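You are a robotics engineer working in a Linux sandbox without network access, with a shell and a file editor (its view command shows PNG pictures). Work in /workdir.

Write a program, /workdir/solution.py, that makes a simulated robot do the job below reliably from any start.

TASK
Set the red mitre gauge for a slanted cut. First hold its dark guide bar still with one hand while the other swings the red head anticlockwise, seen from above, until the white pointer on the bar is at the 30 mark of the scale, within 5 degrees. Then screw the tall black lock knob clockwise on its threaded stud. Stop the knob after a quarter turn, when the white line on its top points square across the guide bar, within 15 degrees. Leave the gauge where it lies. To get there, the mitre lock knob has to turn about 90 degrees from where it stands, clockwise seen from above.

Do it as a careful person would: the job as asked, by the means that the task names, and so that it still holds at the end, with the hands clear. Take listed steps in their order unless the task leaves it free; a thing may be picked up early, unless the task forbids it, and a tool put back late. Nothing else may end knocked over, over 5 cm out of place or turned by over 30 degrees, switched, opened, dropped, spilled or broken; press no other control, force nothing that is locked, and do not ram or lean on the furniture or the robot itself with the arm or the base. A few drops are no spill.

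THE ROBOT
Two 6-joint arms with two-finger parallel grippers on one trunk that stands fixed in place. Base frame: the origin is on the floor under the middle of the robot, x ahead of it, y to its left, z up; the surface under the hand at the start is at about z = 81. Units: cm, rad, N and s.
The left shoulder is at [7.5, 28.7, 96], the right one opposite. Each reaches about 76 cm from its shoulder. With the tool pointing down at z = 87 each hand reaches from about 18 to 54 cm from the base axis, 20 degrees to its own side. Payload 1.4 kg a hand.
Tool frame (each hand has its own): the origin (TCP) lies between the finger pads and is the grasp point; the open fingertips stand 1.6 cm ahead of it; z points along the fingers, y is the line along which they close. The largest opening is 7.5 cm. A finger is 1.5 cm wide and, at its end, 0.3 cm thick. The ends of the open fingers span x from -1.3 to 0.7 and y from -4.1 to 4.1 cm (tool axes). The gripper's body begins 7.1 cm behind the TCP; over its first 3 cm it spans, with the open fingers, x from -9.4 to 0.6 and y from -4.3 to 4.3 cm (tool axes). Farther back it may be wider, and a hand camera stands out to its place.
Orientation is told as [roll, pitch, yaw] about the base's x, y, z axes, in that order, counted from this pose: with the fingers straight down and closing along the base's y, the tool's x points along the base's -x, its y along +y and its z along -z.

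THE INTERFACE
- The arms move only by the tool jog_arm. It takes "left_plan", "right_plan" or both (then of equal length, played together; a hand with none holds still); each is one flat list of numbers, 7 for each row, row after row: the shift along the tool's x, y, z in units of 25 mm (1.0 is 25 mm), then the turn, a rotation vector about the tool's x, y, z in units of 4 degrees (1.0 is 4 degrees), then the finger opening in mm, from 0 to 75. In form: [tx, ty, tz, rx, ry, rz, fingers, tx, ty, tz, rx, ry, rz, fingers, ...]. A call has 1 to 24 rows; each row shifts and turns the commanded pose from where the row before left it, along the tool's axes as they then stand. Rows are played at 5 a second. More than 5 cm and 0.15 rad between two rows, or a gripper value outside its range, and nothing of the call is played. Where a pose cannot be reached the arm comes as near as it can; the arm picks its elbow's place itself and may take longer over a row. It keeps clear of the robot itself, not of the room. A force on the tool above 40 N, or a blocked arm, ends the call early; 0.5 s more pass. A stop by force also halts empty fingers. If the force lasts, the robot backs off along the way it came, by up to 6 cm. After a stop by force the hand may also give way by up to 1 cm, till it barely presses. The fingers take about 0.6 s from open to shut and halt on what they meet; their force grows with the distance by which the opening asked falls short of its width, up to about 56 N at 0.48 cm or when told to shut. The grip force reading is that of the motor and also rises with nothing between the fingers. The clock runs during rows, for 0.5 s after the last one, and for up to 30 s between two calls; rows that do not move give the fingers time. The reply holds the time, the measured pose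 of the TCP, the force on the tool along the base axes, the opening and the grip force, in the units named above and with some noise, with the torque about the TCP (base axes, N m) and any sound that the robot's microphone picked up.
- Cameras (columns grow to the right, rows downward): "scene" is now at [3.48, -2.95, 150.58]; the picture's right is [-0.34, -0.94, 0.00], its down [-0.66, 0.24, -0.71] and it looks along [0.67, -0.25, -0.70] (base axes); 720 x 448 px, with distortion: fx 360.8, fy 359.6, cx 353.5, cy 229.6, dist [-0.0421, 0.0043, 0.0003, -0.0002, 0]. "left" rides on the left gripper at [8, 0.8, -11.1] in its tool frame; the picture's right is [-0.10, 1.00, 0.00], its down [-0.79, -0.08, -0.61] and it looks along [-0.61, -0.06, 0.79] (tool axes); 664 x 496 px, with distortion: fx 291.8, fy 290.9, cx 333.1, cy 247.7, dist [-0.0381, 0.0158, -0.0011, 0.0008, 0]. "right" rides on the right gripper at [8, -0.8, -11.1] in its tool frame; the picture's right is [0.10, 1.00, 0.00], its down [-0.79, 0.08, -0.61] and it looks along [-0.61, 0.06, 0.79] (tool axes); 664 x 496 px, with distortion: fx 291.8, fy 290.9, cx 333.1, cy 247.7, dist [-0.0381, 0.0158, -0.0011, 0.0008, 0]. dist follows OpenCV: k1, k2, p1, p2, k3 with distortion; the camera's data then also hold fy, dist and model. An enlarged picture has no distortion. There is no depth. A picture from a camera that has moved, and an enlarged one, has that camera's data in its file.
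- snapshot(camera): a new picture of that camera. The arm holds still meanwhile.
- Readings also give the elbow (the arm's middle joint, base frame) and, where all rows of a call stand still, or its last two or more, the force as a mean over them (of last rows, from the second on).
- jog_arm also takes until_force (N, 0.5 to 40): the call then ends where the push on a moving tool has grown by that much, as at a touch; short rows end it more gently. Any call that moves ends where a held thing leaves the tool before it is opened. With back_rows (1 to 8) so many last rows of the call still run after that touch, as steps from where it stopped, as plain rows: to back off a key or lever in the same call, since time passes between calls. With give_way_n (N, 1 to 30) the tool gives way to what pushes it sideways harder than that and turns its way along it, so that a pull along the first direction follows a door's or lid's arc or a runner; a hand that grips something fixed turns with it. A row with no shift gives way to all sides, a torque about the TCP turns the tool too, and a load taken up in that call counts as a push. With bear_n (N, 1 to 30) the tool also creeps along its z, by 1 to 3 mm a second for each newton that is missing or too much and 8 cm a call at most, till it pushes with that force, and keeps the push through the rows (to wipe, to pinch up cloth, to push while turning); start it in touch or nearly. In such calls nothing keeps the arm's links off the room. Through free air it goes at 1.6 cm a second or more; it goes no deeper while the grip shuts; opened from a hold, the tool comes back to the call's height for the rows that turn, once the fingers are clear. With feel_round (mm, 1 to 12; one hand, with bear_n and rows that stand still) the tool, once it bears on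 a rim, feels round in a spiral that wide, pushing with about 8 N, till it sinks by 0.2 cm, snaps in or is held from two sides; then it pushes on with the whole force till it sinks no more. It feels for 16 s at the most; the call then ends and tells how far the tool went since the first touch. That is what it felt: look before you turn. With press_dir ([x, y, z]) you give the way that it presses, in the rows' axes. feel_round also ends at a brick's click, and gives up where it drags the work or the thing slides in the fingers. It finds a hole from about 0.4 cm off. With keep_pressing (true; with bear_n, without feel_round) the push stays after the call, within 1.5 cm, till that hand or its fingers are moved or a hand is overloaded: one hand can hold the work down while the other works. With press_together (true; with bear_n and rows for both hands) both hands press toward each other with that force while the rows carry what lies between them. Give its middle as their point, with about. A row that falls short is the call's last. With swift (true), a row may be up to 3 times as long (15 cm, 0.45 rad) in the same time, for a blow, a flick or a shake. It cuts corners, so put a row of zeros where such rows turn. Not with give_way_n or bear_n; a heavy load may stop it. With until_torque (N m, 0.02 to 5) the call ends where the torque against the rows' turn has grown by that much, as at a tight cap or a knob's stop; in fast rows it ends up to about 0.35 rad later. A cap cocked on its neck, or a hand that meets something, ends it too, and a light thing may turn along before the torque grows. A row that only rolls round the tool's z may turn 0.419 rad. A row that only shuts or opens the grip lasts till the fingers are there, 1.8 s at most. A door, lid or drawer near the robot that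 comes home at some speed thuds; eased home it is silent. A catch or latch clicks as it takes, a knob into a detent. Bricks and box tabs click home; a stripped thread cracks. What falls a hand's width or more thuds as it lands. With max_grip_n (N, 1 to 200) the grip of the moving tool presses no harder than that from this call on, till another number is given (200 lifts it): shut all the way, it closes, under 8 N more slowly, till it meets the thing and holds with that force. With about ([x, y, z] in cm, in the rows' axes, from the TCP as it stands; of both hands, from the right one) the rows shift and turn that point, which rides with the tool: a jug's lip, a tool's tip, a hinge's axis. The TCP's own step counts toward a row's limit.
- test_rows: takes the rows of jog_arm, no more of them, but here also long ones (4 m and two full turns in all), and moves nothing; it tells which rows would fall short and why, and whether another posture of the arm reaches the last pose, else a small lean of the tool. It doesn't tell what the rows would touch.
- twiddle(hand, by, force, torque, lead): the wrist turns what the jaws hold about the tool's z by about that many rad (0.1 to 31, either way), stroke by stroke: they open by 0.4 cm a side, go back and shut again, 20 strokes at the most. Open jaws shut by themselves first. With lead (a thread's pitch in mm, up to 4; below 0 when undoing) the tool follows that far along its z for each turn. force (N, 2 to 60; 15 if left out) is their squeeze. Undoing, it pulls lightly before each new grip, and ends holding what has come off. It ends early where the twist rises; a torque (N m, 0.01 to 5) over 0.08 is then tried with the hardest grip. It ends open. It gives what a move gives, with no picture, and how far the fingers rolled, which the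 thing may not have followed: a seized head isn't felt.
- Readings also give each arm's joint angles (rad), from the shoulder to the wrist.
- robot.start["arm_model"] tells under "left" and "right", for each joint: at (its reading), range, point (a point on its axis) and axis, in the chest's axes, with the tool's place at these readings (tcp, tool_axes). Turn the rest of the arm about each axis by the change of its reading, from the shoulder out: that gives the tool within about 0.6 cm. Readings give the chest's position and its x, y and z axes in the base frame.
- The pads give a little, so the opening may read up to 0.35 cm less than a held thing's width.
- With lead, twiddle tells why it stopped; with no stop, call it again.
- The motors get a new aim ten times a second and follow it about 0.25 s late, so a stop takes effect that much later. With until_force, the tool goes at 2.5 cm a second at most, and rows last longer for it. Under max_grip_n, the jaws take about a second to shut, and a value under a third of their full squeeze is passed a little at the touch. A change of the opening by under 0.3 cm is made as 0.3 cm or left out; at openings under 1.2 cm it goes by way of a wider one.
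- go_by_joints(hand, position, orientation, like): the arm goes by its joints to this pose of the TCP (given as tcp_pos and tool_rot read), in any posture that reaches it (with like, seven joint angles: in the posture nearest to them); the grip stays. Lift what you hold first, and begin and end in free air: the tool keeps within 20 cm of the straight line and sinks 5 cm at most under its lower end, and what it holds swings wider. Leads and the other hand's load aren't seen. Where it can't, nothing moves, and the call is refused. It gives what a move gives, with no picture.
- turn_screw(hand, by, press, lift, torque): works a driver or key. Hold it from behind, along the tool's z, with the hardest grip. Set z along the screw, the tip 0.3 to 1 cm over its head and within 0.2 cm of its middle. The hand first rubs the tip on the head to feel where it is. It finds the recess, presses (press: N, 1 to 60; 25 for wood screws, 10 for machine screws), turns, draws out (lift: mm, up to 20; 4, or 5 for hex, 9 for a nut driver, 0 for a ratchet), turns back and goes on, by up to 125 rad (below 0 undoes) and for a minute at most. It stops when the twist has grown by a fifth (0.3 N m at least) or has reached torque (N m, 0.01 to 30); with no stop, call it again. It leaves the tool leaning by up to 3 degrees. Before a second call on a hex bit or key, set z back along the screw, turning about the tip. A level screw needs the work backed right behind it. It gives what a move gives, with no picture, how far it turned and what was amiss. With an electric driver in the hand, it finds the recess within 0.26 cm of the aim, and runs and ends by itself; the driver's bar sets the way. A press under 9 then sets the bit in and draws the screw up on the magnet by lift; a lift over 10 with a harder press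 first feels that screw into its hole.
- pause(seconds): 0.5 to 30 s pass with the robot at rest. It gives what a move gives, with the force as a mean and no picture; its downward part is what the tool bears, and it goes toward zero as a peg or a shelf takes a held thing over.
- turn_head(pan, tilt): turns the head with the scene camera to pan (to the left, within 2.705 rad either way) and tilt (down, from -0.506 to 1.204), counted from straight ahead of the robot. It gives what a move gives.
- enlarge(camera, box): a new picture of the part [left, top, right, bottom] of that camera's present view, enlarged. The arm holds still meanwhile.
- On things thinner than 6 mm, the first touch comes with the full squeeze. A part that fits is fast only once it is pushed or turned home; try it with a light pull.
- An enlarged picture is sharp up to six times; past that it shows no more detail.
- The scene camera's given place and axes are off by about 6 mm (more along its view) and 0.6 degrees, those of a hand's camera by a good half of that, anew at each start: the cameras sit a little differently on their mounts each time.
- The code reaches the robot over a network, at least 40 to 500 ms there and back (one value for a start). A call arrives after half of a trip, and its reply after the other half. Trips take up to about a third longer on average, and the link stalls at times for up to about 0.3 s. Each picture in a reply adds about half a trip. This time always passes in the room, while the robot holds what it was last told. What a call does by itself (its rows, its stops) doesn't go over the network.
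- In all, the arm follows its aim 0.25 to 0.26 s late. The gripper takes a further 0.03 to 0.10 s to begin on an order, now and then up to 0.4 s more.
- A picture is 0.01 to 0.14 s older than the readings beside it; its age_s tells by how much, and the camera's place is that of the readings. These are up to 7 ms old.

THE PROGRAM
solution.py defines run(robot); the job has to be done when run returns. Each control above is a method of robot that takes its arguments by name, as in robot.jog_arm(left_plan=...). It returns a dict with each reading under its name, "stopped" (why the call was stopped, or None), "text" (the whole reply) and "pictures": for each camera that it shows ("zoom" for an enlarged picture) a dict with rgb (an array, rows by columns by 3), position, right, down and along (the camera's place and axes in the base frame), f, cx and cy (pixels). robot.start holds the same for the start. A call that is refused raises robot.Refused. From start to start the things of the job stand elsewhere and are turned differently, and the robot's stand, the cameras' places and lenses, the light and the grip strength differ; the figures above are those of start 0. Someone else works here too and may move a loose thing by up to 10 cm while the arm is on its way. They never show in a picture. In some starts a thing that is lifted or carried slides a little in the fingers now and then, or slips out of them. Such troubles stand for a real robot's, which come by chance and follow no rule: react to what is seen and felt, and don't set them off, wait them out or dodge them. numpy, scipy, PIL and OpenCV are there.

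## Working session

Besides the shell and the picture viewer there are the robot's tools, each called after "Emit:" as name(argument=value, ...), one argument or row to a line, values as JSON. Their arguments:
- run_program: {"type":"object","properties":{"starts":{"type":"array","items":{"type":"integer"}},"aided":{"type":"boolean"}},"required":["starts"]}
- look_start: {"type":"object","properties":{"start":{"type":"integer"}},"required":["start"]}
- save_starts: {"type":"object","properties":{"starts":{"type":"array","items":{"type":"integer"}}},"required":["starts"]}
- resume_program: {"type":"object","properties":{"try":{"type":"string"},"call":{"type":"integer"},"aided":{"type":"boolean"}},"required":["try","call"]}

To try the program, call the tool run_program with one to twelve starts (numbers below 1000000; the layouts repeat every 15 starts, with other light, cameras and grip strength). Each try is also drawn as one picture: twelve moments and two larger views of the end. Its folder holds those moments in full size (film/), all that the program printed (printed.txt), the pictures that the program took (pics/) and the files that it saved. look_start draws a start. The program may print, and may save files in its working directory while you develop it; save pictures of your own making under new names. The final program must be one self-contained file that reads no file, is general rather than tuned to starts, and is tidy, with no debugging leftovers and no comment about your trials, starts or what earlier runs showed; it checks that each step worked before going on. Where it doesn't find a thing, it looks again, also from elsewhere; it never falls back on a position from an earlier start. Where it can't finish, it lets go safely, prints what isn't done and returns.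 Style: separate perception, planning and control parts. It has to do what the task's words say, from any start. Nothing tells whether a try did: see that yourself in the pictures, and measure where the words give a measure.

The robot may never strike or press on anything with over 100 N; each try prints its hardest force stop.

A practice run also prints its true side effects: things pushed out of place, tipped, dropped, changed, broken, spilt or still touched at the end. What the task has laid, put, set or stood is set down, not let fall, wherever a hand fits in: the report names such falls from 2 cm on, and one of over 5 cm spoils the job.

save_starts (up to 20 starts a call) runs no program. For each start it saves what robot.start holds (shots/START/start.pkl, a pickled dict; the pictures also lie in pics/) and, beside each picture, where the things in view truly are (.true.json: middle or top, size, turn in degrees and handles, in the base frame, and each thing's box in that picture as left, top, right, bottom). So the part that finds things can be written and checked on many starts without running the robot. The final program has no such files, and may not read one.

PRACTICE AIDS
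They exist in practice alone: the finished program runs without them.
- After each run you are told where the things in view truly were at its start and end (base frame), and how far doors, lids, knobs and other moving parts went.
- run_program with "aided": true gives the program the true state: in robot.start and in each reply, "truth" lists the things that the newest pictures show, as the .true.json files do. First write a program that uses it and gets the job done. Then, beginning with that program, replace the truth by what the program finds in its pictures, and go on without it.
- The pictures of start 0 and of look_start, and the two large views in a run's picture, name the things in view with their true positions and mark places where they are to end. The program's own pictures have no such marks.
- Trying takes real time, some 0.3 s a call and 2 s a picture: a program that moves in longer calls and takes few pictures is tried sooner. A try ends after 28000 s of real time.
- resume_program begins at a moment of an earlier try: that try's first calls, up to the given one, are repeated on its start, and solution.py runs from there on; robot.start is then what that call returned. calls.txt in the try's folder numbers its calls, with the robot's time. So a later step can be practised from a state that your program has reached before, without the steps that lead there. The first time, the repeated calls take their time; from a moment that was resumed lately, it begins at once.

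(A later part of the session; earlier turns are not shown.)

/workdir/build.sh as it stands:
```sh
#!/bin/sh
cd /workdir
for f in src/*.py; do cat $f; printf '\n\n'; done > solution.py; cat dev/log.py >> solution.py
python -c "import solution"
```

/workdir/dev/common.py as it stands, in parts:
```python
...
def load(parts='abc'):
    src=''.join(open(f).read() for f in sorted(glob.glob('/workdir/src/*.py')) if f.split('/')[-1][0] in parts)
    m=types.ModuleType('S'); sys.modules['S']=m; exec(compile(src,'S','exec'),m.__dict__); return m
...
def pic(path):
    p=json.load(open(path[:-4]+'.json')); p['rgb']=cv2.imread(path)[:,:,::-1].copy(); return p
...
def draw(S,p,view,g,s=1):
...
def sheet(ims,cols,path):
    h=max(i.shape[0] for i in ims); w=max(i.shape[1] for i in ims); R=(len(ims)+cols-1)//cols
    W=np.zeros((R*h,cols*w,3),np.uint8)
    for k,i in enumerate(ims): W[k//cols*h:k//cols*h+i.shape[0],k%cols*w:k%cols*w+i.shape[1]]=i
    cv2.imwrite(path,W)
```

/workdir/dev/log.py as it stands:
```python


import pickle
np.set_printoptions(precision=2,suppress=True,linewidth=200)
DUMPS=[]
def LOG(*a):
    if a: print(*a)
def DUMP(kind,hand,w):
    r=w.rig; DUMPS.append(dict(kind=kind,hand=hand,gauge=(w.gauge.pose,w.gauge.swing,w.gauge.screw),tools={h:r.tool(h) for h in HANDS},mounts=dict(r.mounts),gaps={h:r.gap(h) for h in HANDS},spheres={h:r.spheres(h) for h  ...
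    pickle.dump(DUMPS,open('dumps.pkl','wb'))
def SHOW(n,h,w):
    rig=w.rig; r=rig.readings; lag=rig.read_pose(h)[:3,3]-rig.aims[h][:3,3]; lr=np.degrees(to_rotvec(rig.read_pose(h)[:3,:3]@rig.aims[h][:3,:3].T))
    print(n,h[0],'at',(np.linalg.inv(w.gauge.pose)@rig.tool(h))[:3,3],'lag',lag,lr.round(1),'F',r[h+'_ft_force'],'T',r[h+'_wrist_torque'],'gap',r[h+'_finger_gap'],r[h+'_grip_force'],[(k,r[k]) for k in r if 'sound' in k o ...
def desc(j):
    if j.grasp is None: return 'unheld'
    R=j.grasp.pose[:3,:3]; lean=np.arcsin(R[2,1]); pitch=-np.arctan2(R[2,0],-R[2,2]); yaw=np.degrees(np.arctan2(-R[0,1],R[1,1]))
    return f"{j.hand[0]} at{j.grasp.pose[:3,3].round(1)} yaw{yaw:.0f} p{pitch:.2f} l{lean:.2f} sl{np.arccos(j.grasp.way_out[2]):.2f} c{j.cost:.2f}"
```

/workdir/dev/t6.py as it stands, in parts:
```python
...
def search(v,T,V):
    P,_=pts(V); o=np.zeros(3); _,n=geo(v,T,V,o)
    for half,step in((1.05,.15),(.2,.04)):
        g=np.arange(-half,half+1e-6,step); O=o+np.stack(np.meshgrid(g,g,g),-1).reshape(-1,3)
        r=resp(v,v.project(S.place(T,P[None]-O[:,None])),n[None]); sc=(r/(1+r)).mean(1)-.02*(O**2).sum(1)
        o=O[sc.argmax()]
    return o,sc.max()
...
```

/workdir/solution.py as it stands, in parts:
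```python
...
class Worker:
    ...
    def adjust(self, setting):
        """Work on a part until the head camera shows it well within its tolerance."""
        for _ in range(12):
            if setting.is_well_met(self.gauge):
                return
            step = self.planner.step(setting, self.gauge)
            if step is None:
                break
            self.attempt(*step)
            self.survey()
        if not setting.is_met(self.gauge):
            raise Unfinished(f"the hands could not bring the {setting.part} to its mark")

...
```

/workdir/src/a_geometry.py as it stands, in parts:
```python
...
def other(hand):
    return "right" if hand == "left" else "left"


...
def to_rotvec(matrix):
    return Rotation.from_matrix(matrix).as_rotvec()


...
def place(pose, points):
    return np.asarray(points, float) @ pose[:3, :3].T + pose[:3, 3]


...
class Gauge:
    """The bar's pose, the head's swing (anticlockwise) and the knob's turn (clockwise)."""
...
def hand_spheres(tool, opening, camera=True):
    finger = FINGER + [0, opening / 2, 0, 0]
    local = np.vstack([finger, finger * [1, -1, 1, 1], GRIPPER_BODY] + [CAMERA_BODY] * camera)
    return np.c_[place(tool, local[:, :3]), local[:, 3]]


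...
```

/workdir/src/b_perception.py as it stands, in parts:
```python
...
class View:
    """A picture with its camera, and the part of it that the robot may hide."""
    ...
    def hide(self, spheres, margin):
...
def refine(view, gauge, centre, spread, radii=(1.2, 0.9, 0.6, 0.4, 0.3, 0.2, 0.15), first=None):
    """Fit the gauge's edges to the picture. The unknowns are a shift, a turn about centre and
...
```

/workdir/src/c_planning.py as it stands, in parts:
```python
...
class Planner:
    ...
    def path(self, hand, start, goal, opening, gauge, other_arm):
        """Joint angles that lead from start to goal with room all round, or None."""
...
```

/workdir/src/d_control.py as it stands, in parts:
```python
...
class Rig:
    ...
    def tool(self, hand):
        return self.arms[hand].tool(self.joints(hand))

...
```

View /workdir/dev/a.png

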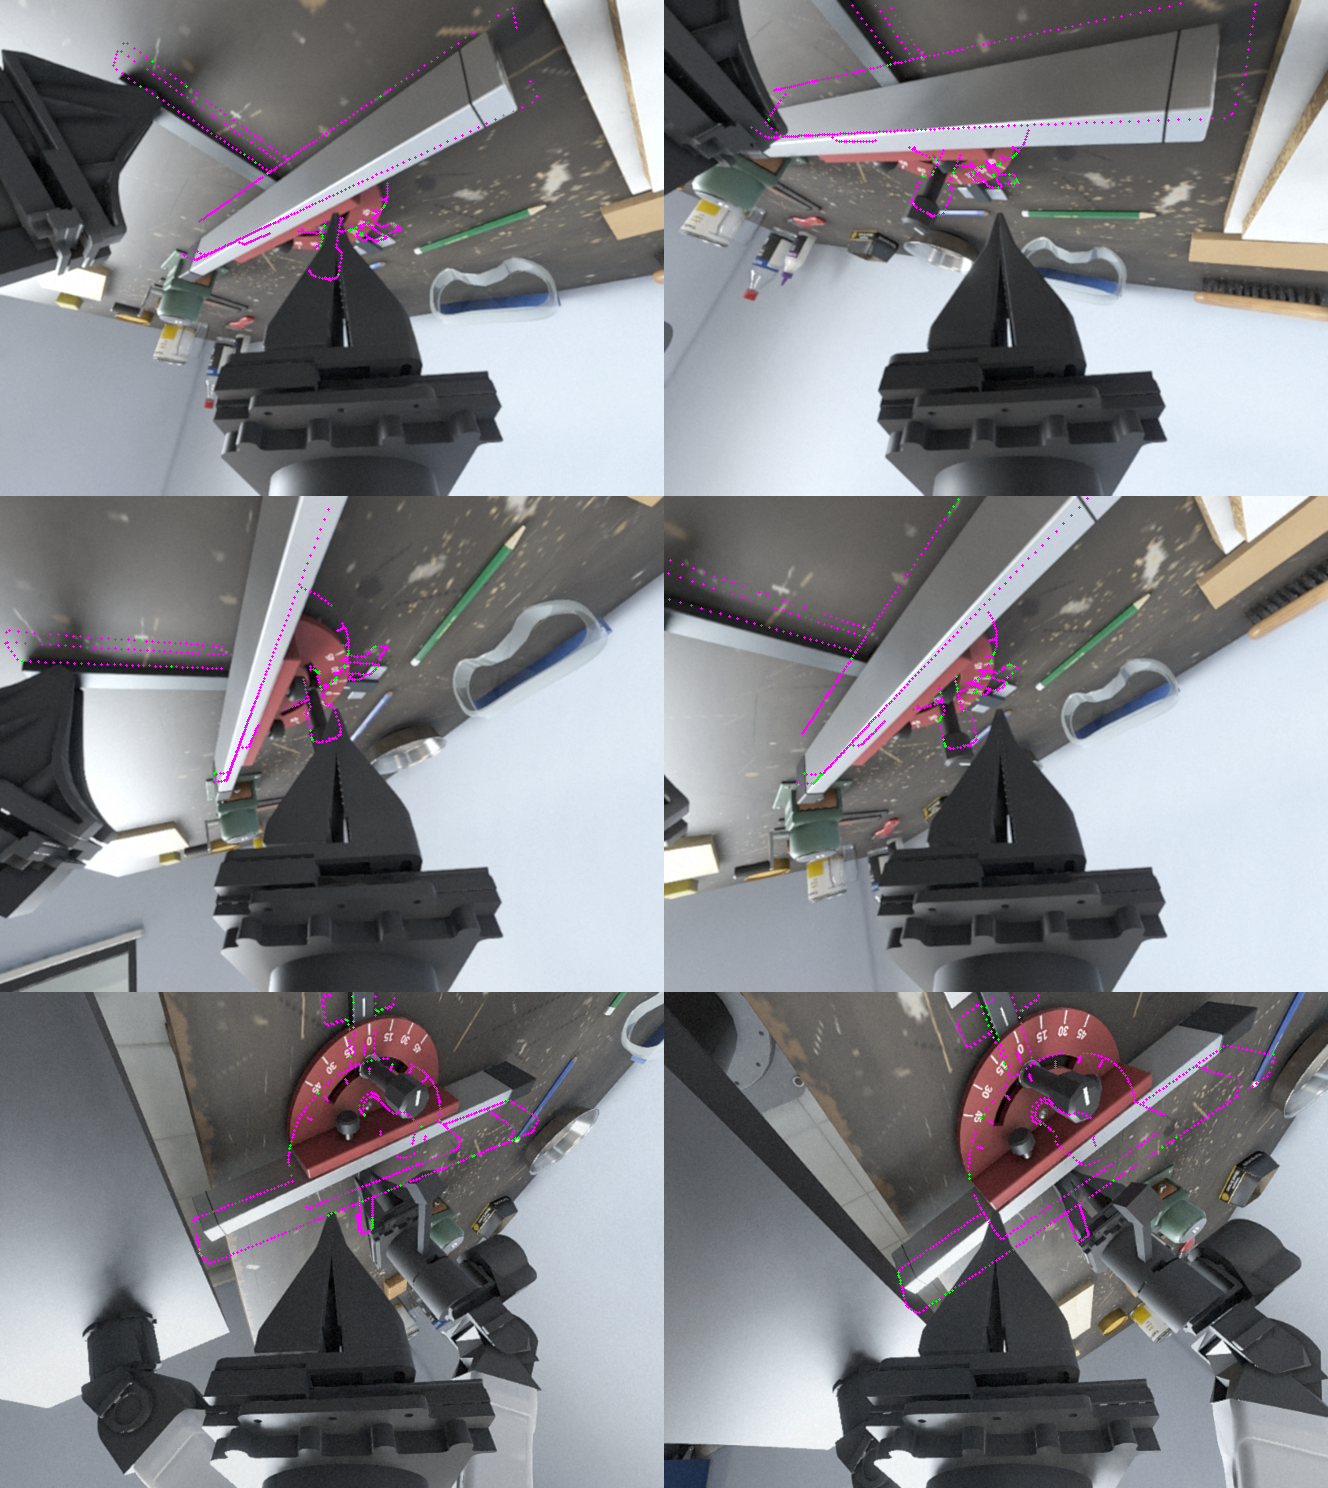

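```bash
cd /workdir && cp solution.py final_v1.py && ./build.sh && sed -i 's/for _ in range(12):/for _ in range(5):/' solution.py && grep -n "range(5)" solution.py; ls runs/*/dumps.pkl
```

```text
1371:        for _ in range(5):
runs/009_start8/dumps.pkl
runs/010_start0/dumps.pkl
runs/010_start14/dumps.pkl
runs/010_start4/dumps.pkl
runs/010_start7/dumps.pkl
runs/011_start10/dumps.pkl
runs/011_start11/dumps.pkl
runs/011_start12/dumps.pkl
runs/011_start3/dumps.pkl
runs/011_start5/dumps.pkl
runs/011_start6/dumps.pkl
runs/012_start1/dumps.pkl
runs/012_start20/dumps.pkl
runs/012_start21/dumps.pkl
runs/012_start9/dumps.pkl
runs/013_start11/dumps.pkl
runs/013_start8/dumps.pkl
runs/014_start13/dumps.pkl
runs/014_start14/dumps.pkl
```

Emit:
run_program(
  starts=[105,108,112],
)

```text
start 105: the program ran to its end; ended at 304 s after 132 calls; force stops 0; side effects: none; picture: runs/017_start105/film.png
truly, at the start (base frame, cm): mitre gauge middle [56.6, -0.1, 81.4], turned 176.0 degrees; mitre head middle [59.2, -0.3, 83.4], turned to 0.0 degrees (shut 0.0, open 45.0); mitre lock knob middle [63.1, -0.6, 87.0], turned to 0.0 degrees (shut 0.0, open 120.0); sharpener crank middle [50.9, -30.0, 89.7], turned to 0.0 degrees (shut 0.0, open 360.0); mitre fence middle [55.9, -0.1, 84.4], slid to 0.0 (shut 0.0, open 5.0); left fence knob middle [59.5, -3.9, 84.8], turned to 120.0 degrees (shut 0.0, open 120.0); shavings drawer middle [57.0, -29.5, 82.8], slid to 0.0 (shut 0.0, open 4.0); right fence knob middle [60.0, 3.2, 84.8], turned to 120.0 degrees (shut 0.0, open 120.0); pencil middle [30.0, 50.0, 81.4], turned -90.0 degrees
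truly, at the end (base frame, cm): mitre gauge middle [56.6, 0.0, 81.4], turned 176.0 degrees; mitre head middle [59.2, -0.2, 83.4], turned to 0.2 degrees (shut 0.0, open 45.0); mitre lock knob middle [63.1, -0.5, 87.0], turned to 0.0 degrees (shut 0.0, open 120.0); pencil middle [30.0, 50.0, 81.4], turned -90.0 degrees; sharpener crank middle [50.9, -30.0, 89.7], turned to 0.0 degrees (shut 0.0, open 360.0); short pine board middle [40.0, -60.0, 81.9], turned -88.0 degrees; shavings drawer middle [57.0, -29.5, 82.8], slid to 0.0 (shut 0.0, open 4.0); small white panel middle [63.5, 44.0, 83.4], turned -92.0 degrees; large white panel middle [63.0, 45.0, 81.8], turned -89.0 degrees; steel rod middle [64.0, -43.2, 81.5], turned -5.0 degrees; steel flat bar middle [64.0, -49.0, 81.3], turned 2.0 degrees; sanding block middle [62.0, -63.0, 82.5], turned -70.0 degrees
truly, parts that move: mitre head turns from 0 (shut) to 45 (open) degrees: 0 at the start, 0 to 0.4 on the way, 0.2 at the end; mitre lock knob turns from 0 (shut) to 120 (open) degrees: 0 at the start, 0 to 0 on the way, 0 at the end; sharpener crank turns from 0 (shut) to 360 (open) degrees: 0 at the start, 0 to 0 on the way, 0 at the end; mitre fence slides from 0 (shut) to 50 (open) mm: 0 at the start, 0 to 0 on the way, 0 at the end; left fence knob turns from 0 (shut) to 120 (open) degrees: 120 at the start, 120 to 120 on the way, 120 at the end; shavings drawer slides from 0 (shut) to 40 (open) mm: 0 at the start, 0 to 0 on the way, 0 at the end; right fence knob turns from 0 (shut) to 120 (open) degrees: 120 at the start, 120 to 120 on the way, 120 at the end
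0.14] [ 0.18 -0.04 -0.12] 216 0.79 [0.06 0.06 0.09]
look right [0.05 0.05 0.07] [ 0.09 -0.13 -0.13] 242 0.85 [0.06 0.05 0.08]
arrived r at [14.79  0.25  4.22] lag [0.28 0.14 0.59] [ 0.8 -0.1  0.4] F [0.4, 0.8, 1.7] T [-0.04, 0.06, 0.05] gap 4.56 0.1 []
down 0.4 height 0.67 r at [14.85  0.16  2.31] lag [0.23 0.1  0.57] [0.7 0.1 0.4] F [-1.7, -3.4, 2.2] T [0.02, 0.05, 0.11] gap 4.56 0.0 []
down 0.8 height 0.37 r at [14.85  0.14  2.01] lag [0.24 0.12 0.67] [0.7 0.1 0.4] F [-0.1, -1.5, 2.2] T [-0.04, 0.11, 0.09] gap 4.56 0.2 []
down 1.2 height 0.29 r at [14.78  0.16  1.93] lag [0.31 0.1  0.99] [ 0.8 -0.2  0.4] F [1.4, 1.2, 4.2] T [-0.1, 0.15, 0.01] gap 4.56 0.1 []
shut r at [14.81  0.16  1.89] lag [0.28 0.1  0.64] [ 0.6 -0.4  0.1] F [-0.5, 0.5, 1.6] T [-0.11, 0.14, 0.0] gap 1.85 55.7 []
rejected 230 0.49145299145299143
Starting the step again: the left hand's camera does not show the gauge.
survey (array([57.26, -0.27, 78.51]), array([176.06,  -0.04]), 475, 94, np.float64(0.89)) 0.6148706915557456
plan head [14.98  0.61] r at[14.8 -0.   1.5] yaw180 p0.75 l0.00 sl0.00 c0.79 | l at[-2.  -7.5  4.8] yaw140 p0.75 l-0.20 sl0.77 c3.93 room 5.2
moved? (array([ 0.07,  0.03, -0.07]), np.float64(0.1), 208, np.float64(0.99))
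look right [-0.08 -0.12  0.11] [-0.01 -0.04  0.27] 418 0.87 [0.08 0.09 0.07]
look right [-0.03  0.04 -0.19] [-0.03  0.05 -0.03] 229 0.84 [0.06 0.04 0.1 ]
look right [0.01 0.03 0.07] [ 0.13 -0.16  0.08] 256 0.9 [0.06 0.04 0.08]
arrived r at [14.82  0.16  4.  ] lag [ 0.31 -0.01  0.6 ] [ 0.8 -0.   0.1] F [-0.8, -0.5, 1.1] T [0.08, -0.01, 0.04] gap 4.56 0.0 []
down 0.4 height 0.67 r at [14.88  0.11  2.19] lag [0.27 0.06 0.7 ] [0.7 0.1 0.2] F [0.2, -1.9, 1.5] T [0.01, 0.1, 0.0] gap 4.56 0.0 []
down 0.8 height 0.17 r at [14.85  0.08  1.7 ] lag [0.3 0.1 0.6] [0.7 0.1 0.2] F [0.0, 0.9, 1.4] T [-0.02, 0.1, 0.02] gap 4.56 0.0 []
down 1.2 height 0.13 r at [14.85  0.06  1.66] lag [0.31 0.12 0.96] [0.7 0.  0.2] F [-1.2, -0.1, 4.2] T [0.11, 0.12, 0.06] gap 4.54 0.0 []
shut r at [14.78  0.06  1.72] lag [0.38 0.11 0.72] [ 0.8 -0.3  0. ] F [-1.7, -2.1, 1.8] T [0.21, 0.03, 0.07] gap 1.85 56.3 []
rejected 228 0.5135135135135135
Starting the step again: the left hand's camera does not show the gauge.
survey (array([57.27, -0.31, 78.5 ]), array([176.18,  -0.13]), 476, 94, np.float64(0.9)) 0.19990695888768653
Stopped: the hands could not bring the head to its mark.
Not done: the head is at -0.1 degrees; its mark is 30.
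Not done: the knob is at 0.2 degrees; its mark is 90.

start 108: the program ran to its end; ended at 369 s after 135 calls; force stops 0; side effects: none; picture: runs/017_start108/film.png
truly, at the start (base frame, cm): mitre gauge middle [37.0, -12.1, 81.4], turned -76.0 degrees; mitre head middle [36.4, -9.6, 83.4], turned to 0.0 degrees (shut 0.0, open 45.0); mitre lock knob middle [35.4, -5.8, 87.0], turned to 0.0 degrees (shut 0.0, open 120.0); right fence knob middle [32.8, -9.9, 84.8], turned to 120.0 degrees (shut 0.0, open 120.0); mitre fence middle [37.2, -12.8, 84.4], slid to 0.0 (shut 0.0, open 5.0); left fence knob middle [39.8, -8.1, 84.8], turned to 120.0 degrees (shut 0.0, open 120.0); sharpener crank middle [50.9, -35.0, 89.7], turned to 0.0 degrees (shut 0.0, open 360.0); shavings drawer middle [57.0, -34.5, 82.8], slid to 0.0 (shut 0.0, open 4.0)
truly, at the end (base frame, cm): mitre gauge middle [37.1, -12.0, 81.4], turned -76.0 degrees; mitre head middle [35.8, -9.9, 83.4], turned to 29.5 degrees (shut 0.0, open 45.0); mitre lock knob middle [35.6, -5.7, 87.0], turned to 91.6 degrees (shut 0.0, open 120.0); pencil middle [30.0, 45.0, 81.4], turned -90.0 degrees; sharpener crank middle [50.9, -35.0, 89.7], turned to 0.0 degrees (shut 0.0, open 360.0); short pine board middle [40.0, -65.0, 81.9], turned -88.0 degrees; right fence knob middle [32.8, -12.0, 84.8], turned to 120.0 degrees (shut 0.0, open 120.0); shavings drawer middle [57.0, -34.5, 82.8], slid to 0.0 (shut 0.0, open 4.0); mitre fence middle [38.1, -12.3, 84.4], slid to 0.0 (shut 0.0, open 5.0); blue tape hook middle [51.4, 69.9, 82.8], slid to -0.0 (shut 0.0, open 4.0); left fence knob middle [38.0, -7.0, 84.8], turned to 120.0 degrees (shut 0.0, open 120.0); small white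 panel middle [63.5, 39.0, 83.4], turned -92.0 degrees; large white panel middle [63.0, 40.0, 81.8], turned -89.0 degrees; steel rod middle [64.0, -48.2, 81.5], turned -5.0 degrees; blue tape lock middle [54.9, 69.0, 82.8], slid to 0.0 (shut 0.0, open 0.7); steel flat bar middle [64.0, -54.0, 81.3], turned 2.0 degrees
truly, parts that move: mitre head turns from 0 (shut) to 45 (open) degrees: 0 at the start, 0 to 29.8 on the way, 29.5 at the end; mitre lock knob turns from 0 (shut) to 120 (open) degrees: 0 at the start, 0 to 91.6 on the way, 91.6 at the end; right fence knob turns from 0 (shut) to 120 (open) degrees: 120 at the start, 120 to 120 on the way, 120 at the end; mitre fence slides from 0 (shut) to 50 (open) mm: 0 at the start, 0 to 0 on the way, 0 at the end; left fence knob turns from 0 (shut) to 120 (open) degrees: 120 at the start, 120 to 120 on the way, 120 at the end; sharpener crank turns from 0 (shut) to 360 (open) degrees: 0 at the start, 0 to 0 on the way, 0 at the end; shavings drawer slides from 0 (shut) to 40 (open) mm: 0 at the start, 0 to 0 on the way, 0 at the end; blue tape hook slides from 0 (shut) to 40 (open) mm: -0 at the start, -0 to -0 on the way, -0 at the end
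07, 0.07, -0.06] gap 0.0 38.9 []
       r at [14.6  -0.12  1.82] lag [ 0.19 -0.07  0.47] [ 0.3 -0.3 -0.5] F [-1.3, -0.4, 2.3] T [0.06, -0.12, 0.06] gap 1.87 50.9 []
rejected 58 0.5979381443298969
swing 29.8 [(array([29.29,  0.73]), 155, np.float64(0.91)), None, (array([29.66,  0.81]), 139, np.float64(0.95))]
survey (array([ 36.17, -11.36,  80.9 ]), array([-76.36,  29.62]), 501, 149, np.float64(0.82)) 0.7251225796393392
plan knob [29.62 90.  ] r at[14.5 -0.   1.7] yaw180 p0.30 l0.00 sl0.00 c0.16 | l at[-0.1 -0.3  8.3] yaw68 p0.45 l0.00 sl0.45 c0.39 room 6.7
moved? (array([ 0., -0.,  0.]), np.float64(-0.0), 495, np.float64(0.81))
look right [-0.17  0.07  0.17] [-0.17 -0.11  0.03] 413 0.89 [0.09 0.08 0.08]
look right [-0.12  0.07 -0.06] [0.21 0.03 0.06] 305 0.9 [0.06 0.05 0.08]
look right [ 0.   -0.01  0.1 ] [ 0.01 -0.29  0.01] 238 0.92 [0.05 0.05 0.09]
arrived r at [14.54  0.12  4.11] lag [0.3  0.01 0.43] [-0.  -0.7  0.1] F [1.4, -0.1, 2.7] T [-0.06, 0.05, 0.02] gap 4.57 0.0 []
down 0.4 height 0.71 r at [14.57  0.19  2.37] lag [0.4  0.01 0.58] [-0.  -0.8  0.1] F [-0.1, 0.5, 1.6] T [-0.06, 0.01, 0.0] gap 4.57 0.0 []
down 0.8 height 0.21 r at [14.54  0.18  1.87] lag [0.39 0.03 0.48] [-0.  -0.8  0.1] F [0.9, 1.2, 2.8] T [-0.07, 0.05, 0.04] gap 4.57 0.1 []
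down 1.2 height 0.14 r at [14.56  0.21  1.8 ] lag [0.43 0.02 0.81] [-0.  -0.8  0.1] F [-0.1, -0.1, 4.4] T [-0.08, 0.1, 0.05] gap 4.57 0.4 []
shut r at [14.51  0.14  1.84] lag [0.35 0.05 0.55] [-0.  -0.6  0.1] F [-0.7, -1.5, 2.6] T [0.02, -0.13, 0.02] gap 1.87 51.0 []
look left [-0.26  0.08 -0.07] [-0.55  0.46 -0.57] 399 0.8 [0.06 0.09 0.06]
look left [-0.03  0.01  0.  ] [-0.16 -0.   -0.11] 403 0.81 [0.06 0.09 0.06]
look left [-0.07  0.02 -0.03] [-0.07  0.06 -0.1 ] 379 0.79 [0.05 0.07 0.05]
arrived l at [-5.54 -0.27  8.46] lag [ 0.14 -0.31  0.64] [-0.4 -0.7  0.3] F [-0.1, -0.3, 1.2] T [0.04, 0.0, 0.07] gap 5.44 0.1 []
shut l at [-5.51 -0.31  8.24] lag [ 0.11 -0.34  0.42] [-0.6 -0.5 -0. ] F [-0.9, -0.9, 1.8] T [0.02, -0.07, 0.07] gap 2.59 27.6 []
screwed l at [-5.67  0.13  8.14] lag [ 0.06 -0.32  0.3 ] [-0.6 -0.2  1.5] F [-9.7, 5.9, -0.2] T [-0.11, -0.26, 0.3] gap 2.56 27.2 []
        r at [14.5   0.14  1.84] lag [0.35 0.06 0.55] [ 0.1 -0.6 -0.3] F [-0.1, 0.3, 1.3] T [0.04, 0.15, -0.05] gap 1.87 51.4 []
survey (array([ 36.36, -11.29,  80.9 ]), array([-76.58,  29.36]), 506, 151, np.float64(0.83)) 91.361680208721
Done: the head is at 29.4 degrees; its mark is 30.
Done: the knob is at 91.4 degrees; its mark is 90.

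start 112: the program ran to its end; ended at 339 s after 161 calls; force stops 0; side effects: none; picture: runs/017_start112/film.png
truly, at the start (base frame, cm): mitre gauge middle [46.9, 1.3, 81.4], turned 148.0 degrees; mitre head middle [49.1, 0.0, 83.4], turned to 0.0 degrees (shut 0.0, open 45.0); mitre lock knob middle [52.5, -2.1, 87.0], turned to 0.0 degrees (shut 0.0, open 120.0); mitre fence middle [46.3, 1.7, 84.4], slid to 0.0 (shut 0.0, open 5.0); left fence knob middle [47.7, -3.4, 84.8], turned to 120.0 degrees (shut 0.0, open 120.0); right fence knob middle [51.5, 2.7, 84.8], turned to 120.0 degrees (shut 0.0, open 120.0); sharpener crank middle [50.9, -30.0, 89.7], turned to 0.0 degrees (shut 0.0, open 360.0); shavings drawer middle [57.0, -29.5, 82.8], slid to 0.0 (shut 0.0, open 4.0); pencil middle [30.0, 50.0, 81.4], turned -90.0 degrees
truly, at the end (base frame, cm): mitre gauge middle [46.9, 1.2, 81.4], turned 149.0 degrees; mitre head middle [49.3, 0.6, 83.4], turned to 30.2 degrees (shut 0.0, open 45.0); mitre lock knob middle [52.4, -2.2, 87.0], turned to 92.3 degrees (shut 0.0, open 120.0); pencil middle [30.0, 50.0, 81.4], turned -90.0 degrees; sharpener crank middle [50.9, -30.0, 89.7], turned to 0.0 degrees (shut 0.0, open 360.0); short pine board middle [40.0, -60.0, 81.9], turned -88.0 degrees; shavings drawer middle [57.0, -29.5, 82.8], slid to 0.0 (shut 0.0, open 4.0); small white panel middle [63.5, 44.0, 83.4], turned -92.0 degrees; large white panel middle [63.0, 45.0, 81.8], turned -89.0 degrees; steel rod middle [64.0, -43.2, 81.5], turned -5.0 degrees; steel flat bar middle [64.0, -49.0, 81.3], turned 2.0 degrees; sanding block middle [62.0, -63.0, 82.5], turned -70.0 degrees
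truly, parts that move: mitre head turns from 0 (shut) to 45 (open) degrees: 0 at the start, 0 to 37.3 on the way, 30.2 at the end; mitre lock knob turns from 0 (shut) to 120 (open) degrees: 0 at the start, 0 to 92.3 on the way, 92.3 at the end; mitre fence slides from 0 (shut) to 50 (open) mm: 0 at the start, 0 to 0 on the way, -0 at the end; left fence knob turns from 0 (shut) to 120 (open) degrees: 120 at the start, 120 to 120 on the way, 120 at the end; right fence knob turns from 0 (shut) to 120 (open) degrees: 120 at the start, 120 to 120 on the way, 120 at the end; sharpener crank turns from 0 (shut) to 360 (open) degrees: 0 at the start, 0 to 0 on the way, 0 at the end; shavings drawer slides from 0 (shut) to 40 (open) mm: 0 at the start, 0 to 0 on the way, 0 at the end; blue tape hook slides from 0 (shut) to 40 (open) mm: -0 at the start, -0 to -0 on the way, -0 at the end
T [-0.02, 0.31, 0.09] gap 2.77 31.1 []
screwed r at [-5.17  0.38  8.05] lag [0.16 0.16 0.42] [1.6 0.2 0.5] F [-5.9, -5.0, -0.2] T [0.26, 0.16, 0.18] gap 2.71 27.0 []
        l at [14.54  0.    1.79] lag [ 0.28 -0.23  0.46] [-0.5 -0.4 -0. ] F [0.5, 0.8, 3.4] T [-0.07, 0.17, -0.09] gap 1.87 53.1 []
survey (array([48.88,  1.18, 81.74]), array([148.75,  30.31]), 475, 129, np.float64(0.8)) 46.73275726011254
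plan knob [30.31 90.  ] l at[14.6 -0.   1.6] yaw180 p0.45 l0.00 sl0.00 c0.20 | r at[-0.4  0.2  8.3] yaw-22 p0.60 l0.00 sl0.60 c0.76 room 6.3
moved? (array([ 0.07, -0.02, -0.08]), np.float64(-0.0), 386, np.float64(0.76))
look left [ 0.04 -0.03 -0.  ] [-0.17  0.04 -0.13] 426 0.89 [0.09 0.08 0.09]
look left [-0.03  0.18 -0.06] [0.06 0.16 0.01] 253 0.79 [0.06 0.07 0.08]
look left [ 0.05 -0.06  0.07] [-0.02 -0.21  0.08] 200 0.75 [0.06 0.09 0.12]
arrived l at [14.62 -0.08  4.17] lag [ 0.24 -0.07  0.43] [-0.5 -0.2 -0.1] F [0.7, -2.1, 1.9] T [0.02, 0.09, 0.03] gap 4.55 0.0 []
down 0.4 height 0.74 l at [14.62  0.03  2.38] lag [ 0.2  -0.17  0.54] [-0.4 -0.2 -0.2] F [-0.1, 0.6, 1.4] T [0.0, 0.06, 0.01] gap 4.55 0.0 []
down 0.8 height 0.25 l at [14.61 -0.02  1.89] lag [ 0.23 -0.14  0.44] [-0.4 -0.2 -0.1] F [-2.0, 1.2, 1.8] T [0.03, 0.08, 0.02] gap 4.55 0.1 []
down 1.2 height 0.18 l at [14.63 -0.02  1.82] lag [ 0.23 -0.13  0.77] [-0.4 -0.2 -0.2] F [0.3, 1.0, 6.3] T [-0.06, 0.12, -0.05] gap 4.55 0.0 []
shut l at [14.57 -0.08  1.85] lag [ 0.3  -0.11  0.49] [-0.4 -0.5  0. ] F [-0.5, 1.8, 2.5] T [0.09, -0.02, 0.05] gap 1.87 53.6 []
look right [0.17 0.08 0.04] [-0.14  0.04 -0.07] 314 0.77 [0.11 0.09 0.08]
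look right [ 0.03 -0.05  0.03] [-0.14  0.05  0.05] 314 0.77 [0.1  0.08 0.07]
look right [ 0.01 -0.03 -0.03] [-0.04  0.06  0.05] 286 0.75 [0.08 0.08 0.06]
arrived r at [-5.66  0.5   8.43] lag [ 0.1  -0.18  0.7 ] [ 0.6 -0.1  0.3] F [-5.9, -3.4, 0.2] T [0.0, -0.01, 0.11] gap 5.39 0.1 []
shut r at [-5.7   0.37  8.04] lag [ 0.21 -0.09  0.32] [ 0.2 -0.3  0. ] F [-4.7, -2.9, -0.4] T [0.07, 0.05, 0.08] gap 2.57 27.1 []
screwed r at [-5.35  0.37  8.01] lag [ 0.22 -0.09  0.26] [ 0.1 -0.3  1.3] F [4.9, 2.5, 2.1] T [-0.05, 0.11, 0.27] gap 2.57 26.3 []
        l at [14.56 -0.08  1.84] lag [ 0.31 -0.11  0.49] [-0.4 -0.3  0.1] F [-2.5, 1.0, 3.2] T [0.03, -0.07, 0.09] gap 1.87 53.0 []
survey (array([48.87,  1.16, 81.75]), array([148.83,  30.29]), 478, 129, np.float64(0.8)) 92.8676375475386
Done: the head is at 30.3 degrees; its mark is 30.
Done: the knob is at 92.9 degrees; its mark is 90.
```

```bash
cd /workdir && cp final_v1.py solution.py; f(){ sed 's/np.float64//g; s/array//g; s/ T \[.*gap/ gap/' | cut -c1-190; }; grep "^look\|^rej\|^plan\|^Start\|^survey" runs/017_start105/printed.txt | f | head -24; echo; grep "^look\|^rej\|^plan\|^Start\|^survey" runs/017_start108/printed.txt | f | head -24; echo; head -48 runs/017_start112/printed.txt | grep -v "^down" | f; cat dev/handgrid.py | head -30
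```

```text
survey (([57.22, -0.42, 78.51]), ([176.34,  -0.21]), 459, 96, (0.86)) 0.11257959431931837
plan head [14.89  0.11] r at[14.8 -0.   1.5] yaw180 p0.75 l0.00 sl0.00 c0.79 | l at[-2.  -7.5  4.8] yaw140 p0.75 l-0.20 sl0.77 c2.43 room 5.2
look right [-0.35  0.11 -2.31] [ 0.18 -1.7  -2.94] 410 0.89 [0.08 0.07 0.06]
look right [ 0.27  0.18 -0.16] [ 0.06 -0.06 -0.32] 237 0.86 [0.06 0.04 0.09]
look right [0.04 0.03 0.05] [ 0.04 -0.12 -0.01] 253 0.89 [0.06 0.04 0.08]
rejected 224 0.5137614678899083
Starting the step again: the left hand's camera does not show the gauge.
survey (([57.27, -0.28, 78.49]), ([175.96,   0.02]), 467, 96, (0.88)) 0.21332493597713198
plan head [15.01  0.21] r at[14.5  0.1  1.8] yaw180 p0.30 l0.10 sl0.10 c0.34 | l at[-1.7 -7.7  4.8] yaw160 p0.60 l-0.40 sl0.71 c2.46 room 3.7
look right [-0.3  -0.04  0.12] [-0.15 -0.16  0.12] 446 0.88 [0.1  0.1  0.09]
look right [ 0.07 -0.04 -0.07] [-0.14  0.08  0.04] 317 0.82 [0.05 0.06 0.08]
look right [ 0.06  0.03 -0.03] [ 0.1  -0.11 -0.04] 257 0.81 [0.05 0.05 0.13]
rejected 157 0.33763440860215055
Starting the step again: the left hand's camera does not show the gauge.
survey (([57.27, -0.27, 78.5 ]), ([175.92,   0.05]), 476, 96, (0.9)) 0.011087974511661514
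plan head [15.02  0.01] r at[14.8  0.1  1.6] yaw180 p0.75 l0.10 sl0.10 c0.98 | l at[-2.1 -7.5  4.8] yaw120 p0.60 l0.20 sl0.63 c2.68 room 4.5
look right [-0.05  0.09  0.16] [0.03 0.29 0.06] 439 0.9 [0.08 0.09 0.06]
look right [ 0.05 -0.02 -0.26] [ 0.09 -0.17 -0.29] 228 0.83 [0.07 0.06 0.11]
look right [0.11 0.02 0.07] [ 0.08 -0.09 -0.06] 242 0.85 [0.06 0.05 0.08]
rejected 167 0.42065491183879095
Starting the step again: the left hand's camera does not show the gauge.
survey (([57.27, -0.26, 78.5 ]), ([175.9 ,   0.11]), 474, 96, (0.89)) -0.4695456261993033
plan head [15.05 -0.47] r at[14.8  0.1  1.6] yaw180 p0.75 l0.10 sl0.10 c0.98 | l at[-2.1 -7.8  4.8] yaw140 p0.60 l0.20 sl0.63 c2.96 room 4.1
look right [-0.13 -0.08  0.12] [-0.13  0.26  0.28] 434 0.89 [0.08 0.09 0.06]

survey (([ 36.36, -11.33,  80.71]), ([-75.85,  -0.07]), 547, 166, (0.86)) -0.6451231400274255
plan head [30.   -0.65] r at[10.4  0.   1.6] yaw-0 p0.15 l0.00 sl0.00 c0.05 | l at[-2.1 -7.8  4.6] yaw-0 p0.90 l0.40 sl0.96 c1.25 room 5.6
look right [-0.37 -0.22 -0.38] [-2.41 -2.36  1.6 ] 390 0.8 [0.05 0.09 0.05]
look right [-0.06  0.17 -0.13] [-0.02 -0.05  0.12] 109 0.97 [0.16 0.08 0.33]
look right [-0.01 -0.01 -0.08] [ 0.01 -0.06  0.06] 102 0.94 [0.12 0.05 0.3 ]
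rejected 182 0.3721881390593047
Starting the step again: the left hand's camera does not show the gauge.
survey (([ 36.37, -11.33,  80.71]), ([-75.86,  -0.05]), 544, 165, (0.85)) 0.11316297290048144
plan head [30.    0.11] r at[8.5 0.  1.6] yaw-0 p-0.00 l0.00 sl0.00 c0.00 | l at[-2.1 -7.6  4.7] yaw-20 p0.75 l0.40 sl0.83 c1.02 room 4.5
look right [0.08 0.15 0.3 ] [-1.17 -0.37 -0.55] 395 0.83 [0.05 0.08 0.04]
look right [-0.02  0.05 -0.07] [0.21 0.23 0.25] 251 0.98 [0.14 0.06 0.14]
look right [ 0.06 -0.15  0.02] [ 0.33  0.28 -0.08] 221 0.98 [0.09 0.03 0.12]
rejected 163 0.3468085106382979
Starting the step again: the left hand's camera does not show the gauge.
survey (([ 36.33, -11.34,  80.71]), ([-76.07,   0.22]), 549, 166, (0.86)) 0.37684326311068495
plan head [30.    0.38] r at[14.5 -0.   1.7] yaw180 p0.30 l0.00 sl0.00 c0.17 | l at[-1.8 -7.4  4.9] yaw-60 p0.45 l0.40 sl0.00 c0.54 room 3.7
look right [ 0.01 -0.08  0.04] [ 0.89 -0.28 -0.15] 434 0.87 [0.08 0.08 0.07]
look right [-0.05 -0.03 -0.04] [0.17 0.26 0.01] 342 0.89 [0.04 0.05 0.07]
look right [0.08 0.03 0.07] [-0.06 -0.06  0.03] 274 0.88 [0.04 0.05 0.13]
look left [-1.17 -2.02  1.09] [-2.32 -5.81 -1.38] 332 0.76 [0.11 0.15 0.09]
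look left [ 0.07 -0.1  -0.3 ] [ 0.08 -0.69 -0.36] 115 0.62 [0.09 0.11 0.08]
look left [-0.05  0.06  0.  ] [ 0.28 -0.53 -0.12] 105 0.56 [0.05 0.09 0.07]
rejected 58 0.5979381443298969
survey (([ 36.17, -11.36,  80.9 ]), ([-76.36,  29.62]), 501, 149, (0.82)) 0.7251225796393392

survey (([49.09,  1.3 , 81.53]), ([148.47,   0.02]), 467, 125, (0.78)) -0.18137735332672653
plan head [30.   -0.18] r at[8.7 0.2 1.9] yaw-0 p-0.30 l-0.20 sl0.20 c1.63 | l at[-2.  -7.7  4.8] yaw140 p0.60 l0.00 sl0.60 c2.11 room 2.6
moved? (([-0.19,  0.02,  0.3 ]), (0.3), 108, (0.84))
look right [0.99 0.62 0.34] [ 0.74  0.53 -0.99] 394 0.87 [0.08 0.1  0.09]
look right [ 0.08 -0.11  0.03] [-0.2   0.29 -0.31] 220 0.9 [0.06 0.09 0.13]
look right [ 0.01 -0.12  0.09] [-0.01  0.06 -0.16] 190 0.9 [0.06 0.09 0.11]
arrived r at [8.63 0.63 4.43] lag [0.15 0.07 0.67] [ 1.  -0.1  0.1] F [-1.1, -1.4, 1.3] gap 4.6 0.0 []
shut r at [8.61 0.27 2.14] lag [0.21 0.14 0.75] [ 0.6 -0.6  0.1] F [-0.4, -0.9, 2.5] gap 1.91 53.3 []
look left [1.2  0.66 0.71] [ 0.47 -0.73  1.12] 276 0.65 [0.14 0.12 0.13]
look left [-0.06 -0.15 -0.04] [-0.11  0.2  -0.39] 225 0.62 [0.13 0.15 0.09]
look left [ 0.02  0.15 -0.07] [ 0.14 -0.1   0.21] 176 0.6 [0.12 0.14 0.08]
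arrived l at [-3.23 -7.88  5.33] lag [-0.06  0.24  0.53] [-0.2 -0.  -0.1] F [-3.4, 2.0, -0.1] gap 0.0 41.1 []
pushed l at [-0.05 -8.08  4.29] lag [ 0.16  0.04 -0.5 ] [ 0.2  0.3 -0.1] F [7.0, -2.6, -1.4] gap 0.0 40.3 []
       r at [8.6  0.27 2.14] lag [0.22 0.13 0.75] [ 0.5 -0.6  0.3] F [-0.4, -1.1, 2.9] gap 1.91 53.0 []
swing 13.1 [(([18.13,  0.52]), 93, (0.71)), (([16.84,  1.1 ]), 99, (0.9)), (([17.71,  0.82]), 57, (0.98))]
pushed l at [ 1.37 -8.05  4.34] lag [ 0.22  0.12 -0.45] [-0.   0.5 -0.2] F [6.1, -1.6, 0.0] gap 0.0 41.5 []
       r at [8.6  0.27 2.14] lag [0.22 0.13 0.75] [ 0.5 -0.6  0.3] F [-0.7, -1.3, 2.2] gap 1.91 53.0 []
swing 23.4 [(([12.12,  0.57]), 78, (0.64)), (([26.33,  1.09]), 98, (0.82)), (([27.26,  0.84]), 56, (0.98))]
pushed l at [ 2.77 -7.62  4.43] lag [ 0.14  0.12 -0.36] [0.1 0.2 0.1] F [7.1, -2.1, -0.4] gap 0.0 41.1 []
       r at [8.6  0.27 2.14] lag [0.22 0.13 0.75] [ 0.5 -0.6  0.3] F [-0.3, -0.1, 2.3] gap 1.91 53.5 []
swing 33.3 [(([36.36,  0.58]), 82, (0.68)), (([36.63,  0.92]), 98, (0.8)), (([37.12,  0.91]), 54, (1.0))]
survey (([48.86,  1.25, 81.84]), ([148.8 ,  37.42]), 463, 128, (0.79)) 0.15189841450131145
plan head [30.    0.15] l at[14.6 -0.   1.6] yaw180 p0.45 l0.00 sl0.00 c0.20 | r at[-1.5  7.4  4.9] yaw-160 p0.45 l0.40 sl0.00 c1.69 room 10.7
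moved? (([ 0.09, -0.01, -0.1 ]), (-0.0), 384, (0.76))
look left [-0.22 -0.12  0.23] [-0.54  0.19  0.37] 388 0.84 [0.09 0.08 0.11]
look left [-0.18  0.2   0.07] [ 0.22 -0.06  0.28] 263 0.88 [0.07 0.08 0.08]
look left [-0.01 -0.    0.03] [ 0.1  -0.24  0.19] 213 0.82 [0.06 0.09 0.1 ]
arrived l at [14.72 -0.    4.05] lag [ 0.04 -0.01  0.32] [-0.2 -0.4  0.1] F [-3.1, 3.2, 1.2] gap 4.62 0.1 []
shut l at [14.58  0.03  1.77] lag [ 0.17 -0.13  0.43] [-0.3 -0.4  0.1] F [-0.5, 1.2, 1.7] gap 1.87 52.5 []
look right [0.03 0.4  0.56] [-0.48 -0.58  0.31] 272 0.87 [0.07 0.09 0.11]
look right [-0.11  0.17  0.02] [-0.2   0.08  0.14] 264 0.87 [0.07 0.09 0.11]
look right [-0.1  -0.1  -0.01] [-0.06 -0.06  0.04] 283 0.85 [0.06 0.07 0.07]
arrived r at [-6.9   3.94  5.57] lag [0.2  0.13 0.71] [-0.1 -0.7 -0.2] F [4.0, 1.8, 2.3] gap 0.0 36.2 []
pushed r at [-5.93  4.5   4.28] lag [-0.09  0.1  -0.58] [0.  0.8 0.4] F [11.4, 2.1, -0.9] gap 0.0 36.2 []
       l at [14.58  0.03  1.77] lag [ 0.17 -0.13  0.43] [-0.3 -0.4  0.1] F [-0.7, 1.6, 0.8] gap 1.87 53.1 []
swing 37.4 [(([37.46,  0.53]), 117, (0.74)), (([37.12,  1.3 ]), 74, (0.94)), (([37.64,  0.69]), 177, (0.68))]
pushed r at [-5.6  5.1  4.4] lag [ 0.11  0.03 -0.46] [0.3 0.2 0.1] F [6.6, 2.1, -1.4] gap 0.0 36.8 []
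       l at [14.58  0.03  1.77] lag [ 0.17 -0.13  0.43] [-0.3 -0.4  0.1] F [-0.8, 1.0, 2.4] gap 1.87 53.0 []
swing 37.5 [(([33.05,  0.4 ]), 133, (0.73)), (([33.52,  1.23]), 77, (0.81)), (([33.13,  0.83]), 179, (0.7))]
pushed r at [-5.3   5.38  4.42] lag [ 0.09  0.04 -0.44] [0.  0.3 0.1] F [9.2, 1.9, -1.5] gap 0.0 36.6 []
       l at [14.58  0.04  1.77] lag [ 0.17 -0.13  0.43] [-0.3 -0.4  0.2] F [-0.2, 1.5, 2.3] gap 1.87 52.8 []
swing 33.1 [(([30.24,  0.38]), 135, (0.72)), (([30.98,  1.22]), 75, (0.75)), (([30.34,  0.85]), 179, (0.69))]
import pickle,cv2,numpy as np,sys
sys.path.insert(0,'dev')
from kin import *
log=pickle.load(open('runs/004_start4/hand.pkl','rb'))
ims=[]
for i in (0,1):
    r=log[i]; p=r['pictures']['zoom']; im=cv2.resize((255*(p['rgb'][:,:,::-1]/255)**.6).astype(np.uint8),None,fx=2,fy=2,interpolation=cv2.INTER_CUBIC)
    R=rot_of([[-1.573,-0.878,2.932],[1.573,-0.722,-0.208]][i]); t=np.array([[42.26,8.09,110.02],[41.79,7.96,110.04]][i])
    cam=R.T@(p['position']-t); print(cam)
    def pr(q):
        d=R@np.array(q,float)+t-p['position']; return (int(2*(p['cx']+p['f']*d@p['right']/(d@p['along']))+.5),int(2*(p['cy']+p['f']*d@p['down']/(d@p['along']))+.5))
    s=np.sign(cam[1]); 
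    for z in range(-14,4,2):
        for a in range(-10,10,2):
            q=(0.6,a,z) if i==0 else (a,3.75*s if z>-9 else 0,z)
            cv2.circle(im,pr(q),2,(0,0,255) if a==0 or z==0 else (0,255,0),-1)
    st=pickle.load(open('shots/4/start.pkl','rb')); a=Arm(st,'right')
    _,_,P,A=a.fk(a.ik(t,R,np.array([.5,.3,1.5,0,1.5,0]),200)[0])
    for k in (3,4,5):
        q=R.T@(P[k]-t); print(k,q.round(1)); cv2.circle(im,pr(q),5,(255,0,255),-1)
        for e in(-4,4): cv2.line(im,pr(q),pr(q+R.T@A[k]*e),(255,255,0),1)
    ims.append(im[80:850,250:1350])
cv2.imwrite('dev/a.png',np.vstack(ims))
```

```bash
cd /workdir && cat > dev/hv.py <<'E'
import sys,time,re,os; sys.path.insert(0,'/workdir/dev')
from common import *
def views(S,run):
    D=pickle.load(open(f'/workdir/runs/{run}/dumps.pkl','rb'))
    files=[f for f in sorted(glob.glob(f'/workdir/runs/{run}/pics/*.png')) if re.search('(left|right).png',f)][4:]
    assert len(files)==len(D),(run,len(files),len(D))
    seen=set()
    for k,(d,f) in enumerate(zip(D,files)):
        h=d['hand']; assert h in f
        d['file']=f; d['first']=h not in seen; d['k']=k; d['run']=run
    return D
def make(S,d,motion=None):
    h=d['hand']; tool=d['tools'][h]; p=pic(d['file'])
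    v=S.View(p,tool@d['mounts'][h]); v.hide(S.hand_spheres(tool,d['gaps'][h],camera=False),0.2); v.hide(d['spheres'][S.other(h)],1.0)
    g=S.Gauge(*d['gauge'])
    return p,v,g,tool[:3,3]
RUNS=[r.split('/')[-2] for r in sorted(glob.glob('/workdir/runs/*/dumps.pkl'))]
E
cat > dev/t22.py <<'E'
from hv import *
S=load('abcd'); S.LOG=lambda *a:None
import itertools
def heavy(v,g,c):
    fits=[]
    for a,b,z in itertools.product((-3,-1.5,0,1.5,3),(-3,-1.5,0,1.5,3),(-2,0,2)):
        sh=a*v.axes[0]+b*v.axes[1]+z*v.axes[2]
        f=S.refine(v,g,c,[2,2,2,.08,.08,.1,.01],first=np.r_[sh,0,0,0,0])
        if f: fits.append(f)
    return sorted(fits,key=lambda f:-f.matched)
ims=[]
for run,n in (('017_start105',4),('017_start108',2)):
    for d in [d for d in views(S,run) if d['hand']=='left'][:n]:
        p,v,g,c=make(S,d); t=time.time(); F=heavy(v,g,c); f=F[0]
        M=f.gauge.pose@np.linalg.inv(g.pose)
        print(run,d['k'],[(x.matched,round(x.share,2)) for x in F[:40:4]],S.place(M,c)-c,np.degrees(S.to_rotvec(M[:3,:3])),f'{time.time()-t:.1f}s')
        ims.append(draw(S,p,v,f.gauge))
sheet(ims,2,'/workdir/dev/a.png')
E
cd dev && python t22.py
```

```text
017_start105 3 [(346, np.float64(0.91)), (346, np.float64(0.91)), (260, np.float64(0.59)), (235, np.float64(0.52)), (196, np.float64(0.42)), (186, np.float64(0.39)), (139, np.float64(0.34)), (83, np.float64(0.19)), (64, np.float64(0.18)), (48, np.float64(0.1))] [0.31 0.3  2.99] [-4.53 -0.87  0.92] 7.4s
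017_start105 7 [(352, np.float64(0.79)), (250, np.float64(0.55)), (223, np.float64(0.51)), (206, np.float64(0.47)), (193, np.float64(0.44)), (167, np.float64(0.4)), (113, np.float64(0.23)), (56, np.float64(0.14)), (42, np.float64(0.11)), (37, np.float64(0.11))] [0.11 0.24 3.46] [-4.35 -1.4   0.12] 7.2s
017_start105 11 [(311, np.float64(0.87)), (178, np.float64(0.45)), (169, np.float64(0.42)), (150, np.float64(0.37)), (133, np.float64(0.34)), (123, np.float64(0.29)), (105, np.float64(0.26)), (97, np.float64(0.24)), (87, np.float64(0.21)), (76, np.float64(0.2))] [0.14 0.03 3.17] [-4.01 -0.83  0.54] 7.1s
017_start105 15 [(376, np.float64(0.87)), (232, np.float64(0.49)), (225, np.float64(0.49)), (187, np.float64(0.41)), (162, np.float64(0.36)), (98, np.float64(0.22)), (96, np.float64(0.18)), (88, np.float64(0.18)), (63, np.float64(0.12)), (55, np.float64(0.12))] [-0.02 -0.46  3.61] [-1.95 -1.48  0.86] 7.6s
017_start108 3 [(411, np.float64(0.82)), (206, np.float64(0.4)), (183, np.float64(0.35)), (151, np.float64(0.29)), (103, np.float64(0.21)), (96, np.float64(0.18)), (88, np.float64(0.18)), (83, np.float64(0.16)), (77, np.float64(0.14)), (72, np.float64(0.13))] [ 1.66  2.17 -0.38] [3.42 4.52 1.81] 8.2s
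017_start108 7 [(387, np.float64(0.83)), (383, np.float64(0.82)), (162, np.float64(0.33)), (137, np.float64(0.29)), (87, np.float64(0.2)), (82, np.float64(0.17)), (76, np.float64(0.16)), (75, np.float64(0.16)), (70, np.float64(0.16)), (68, np.float64(0.15))] [ 1.47  2.22 -0.43] [3.29 4.51 2.03] 8.1s
```

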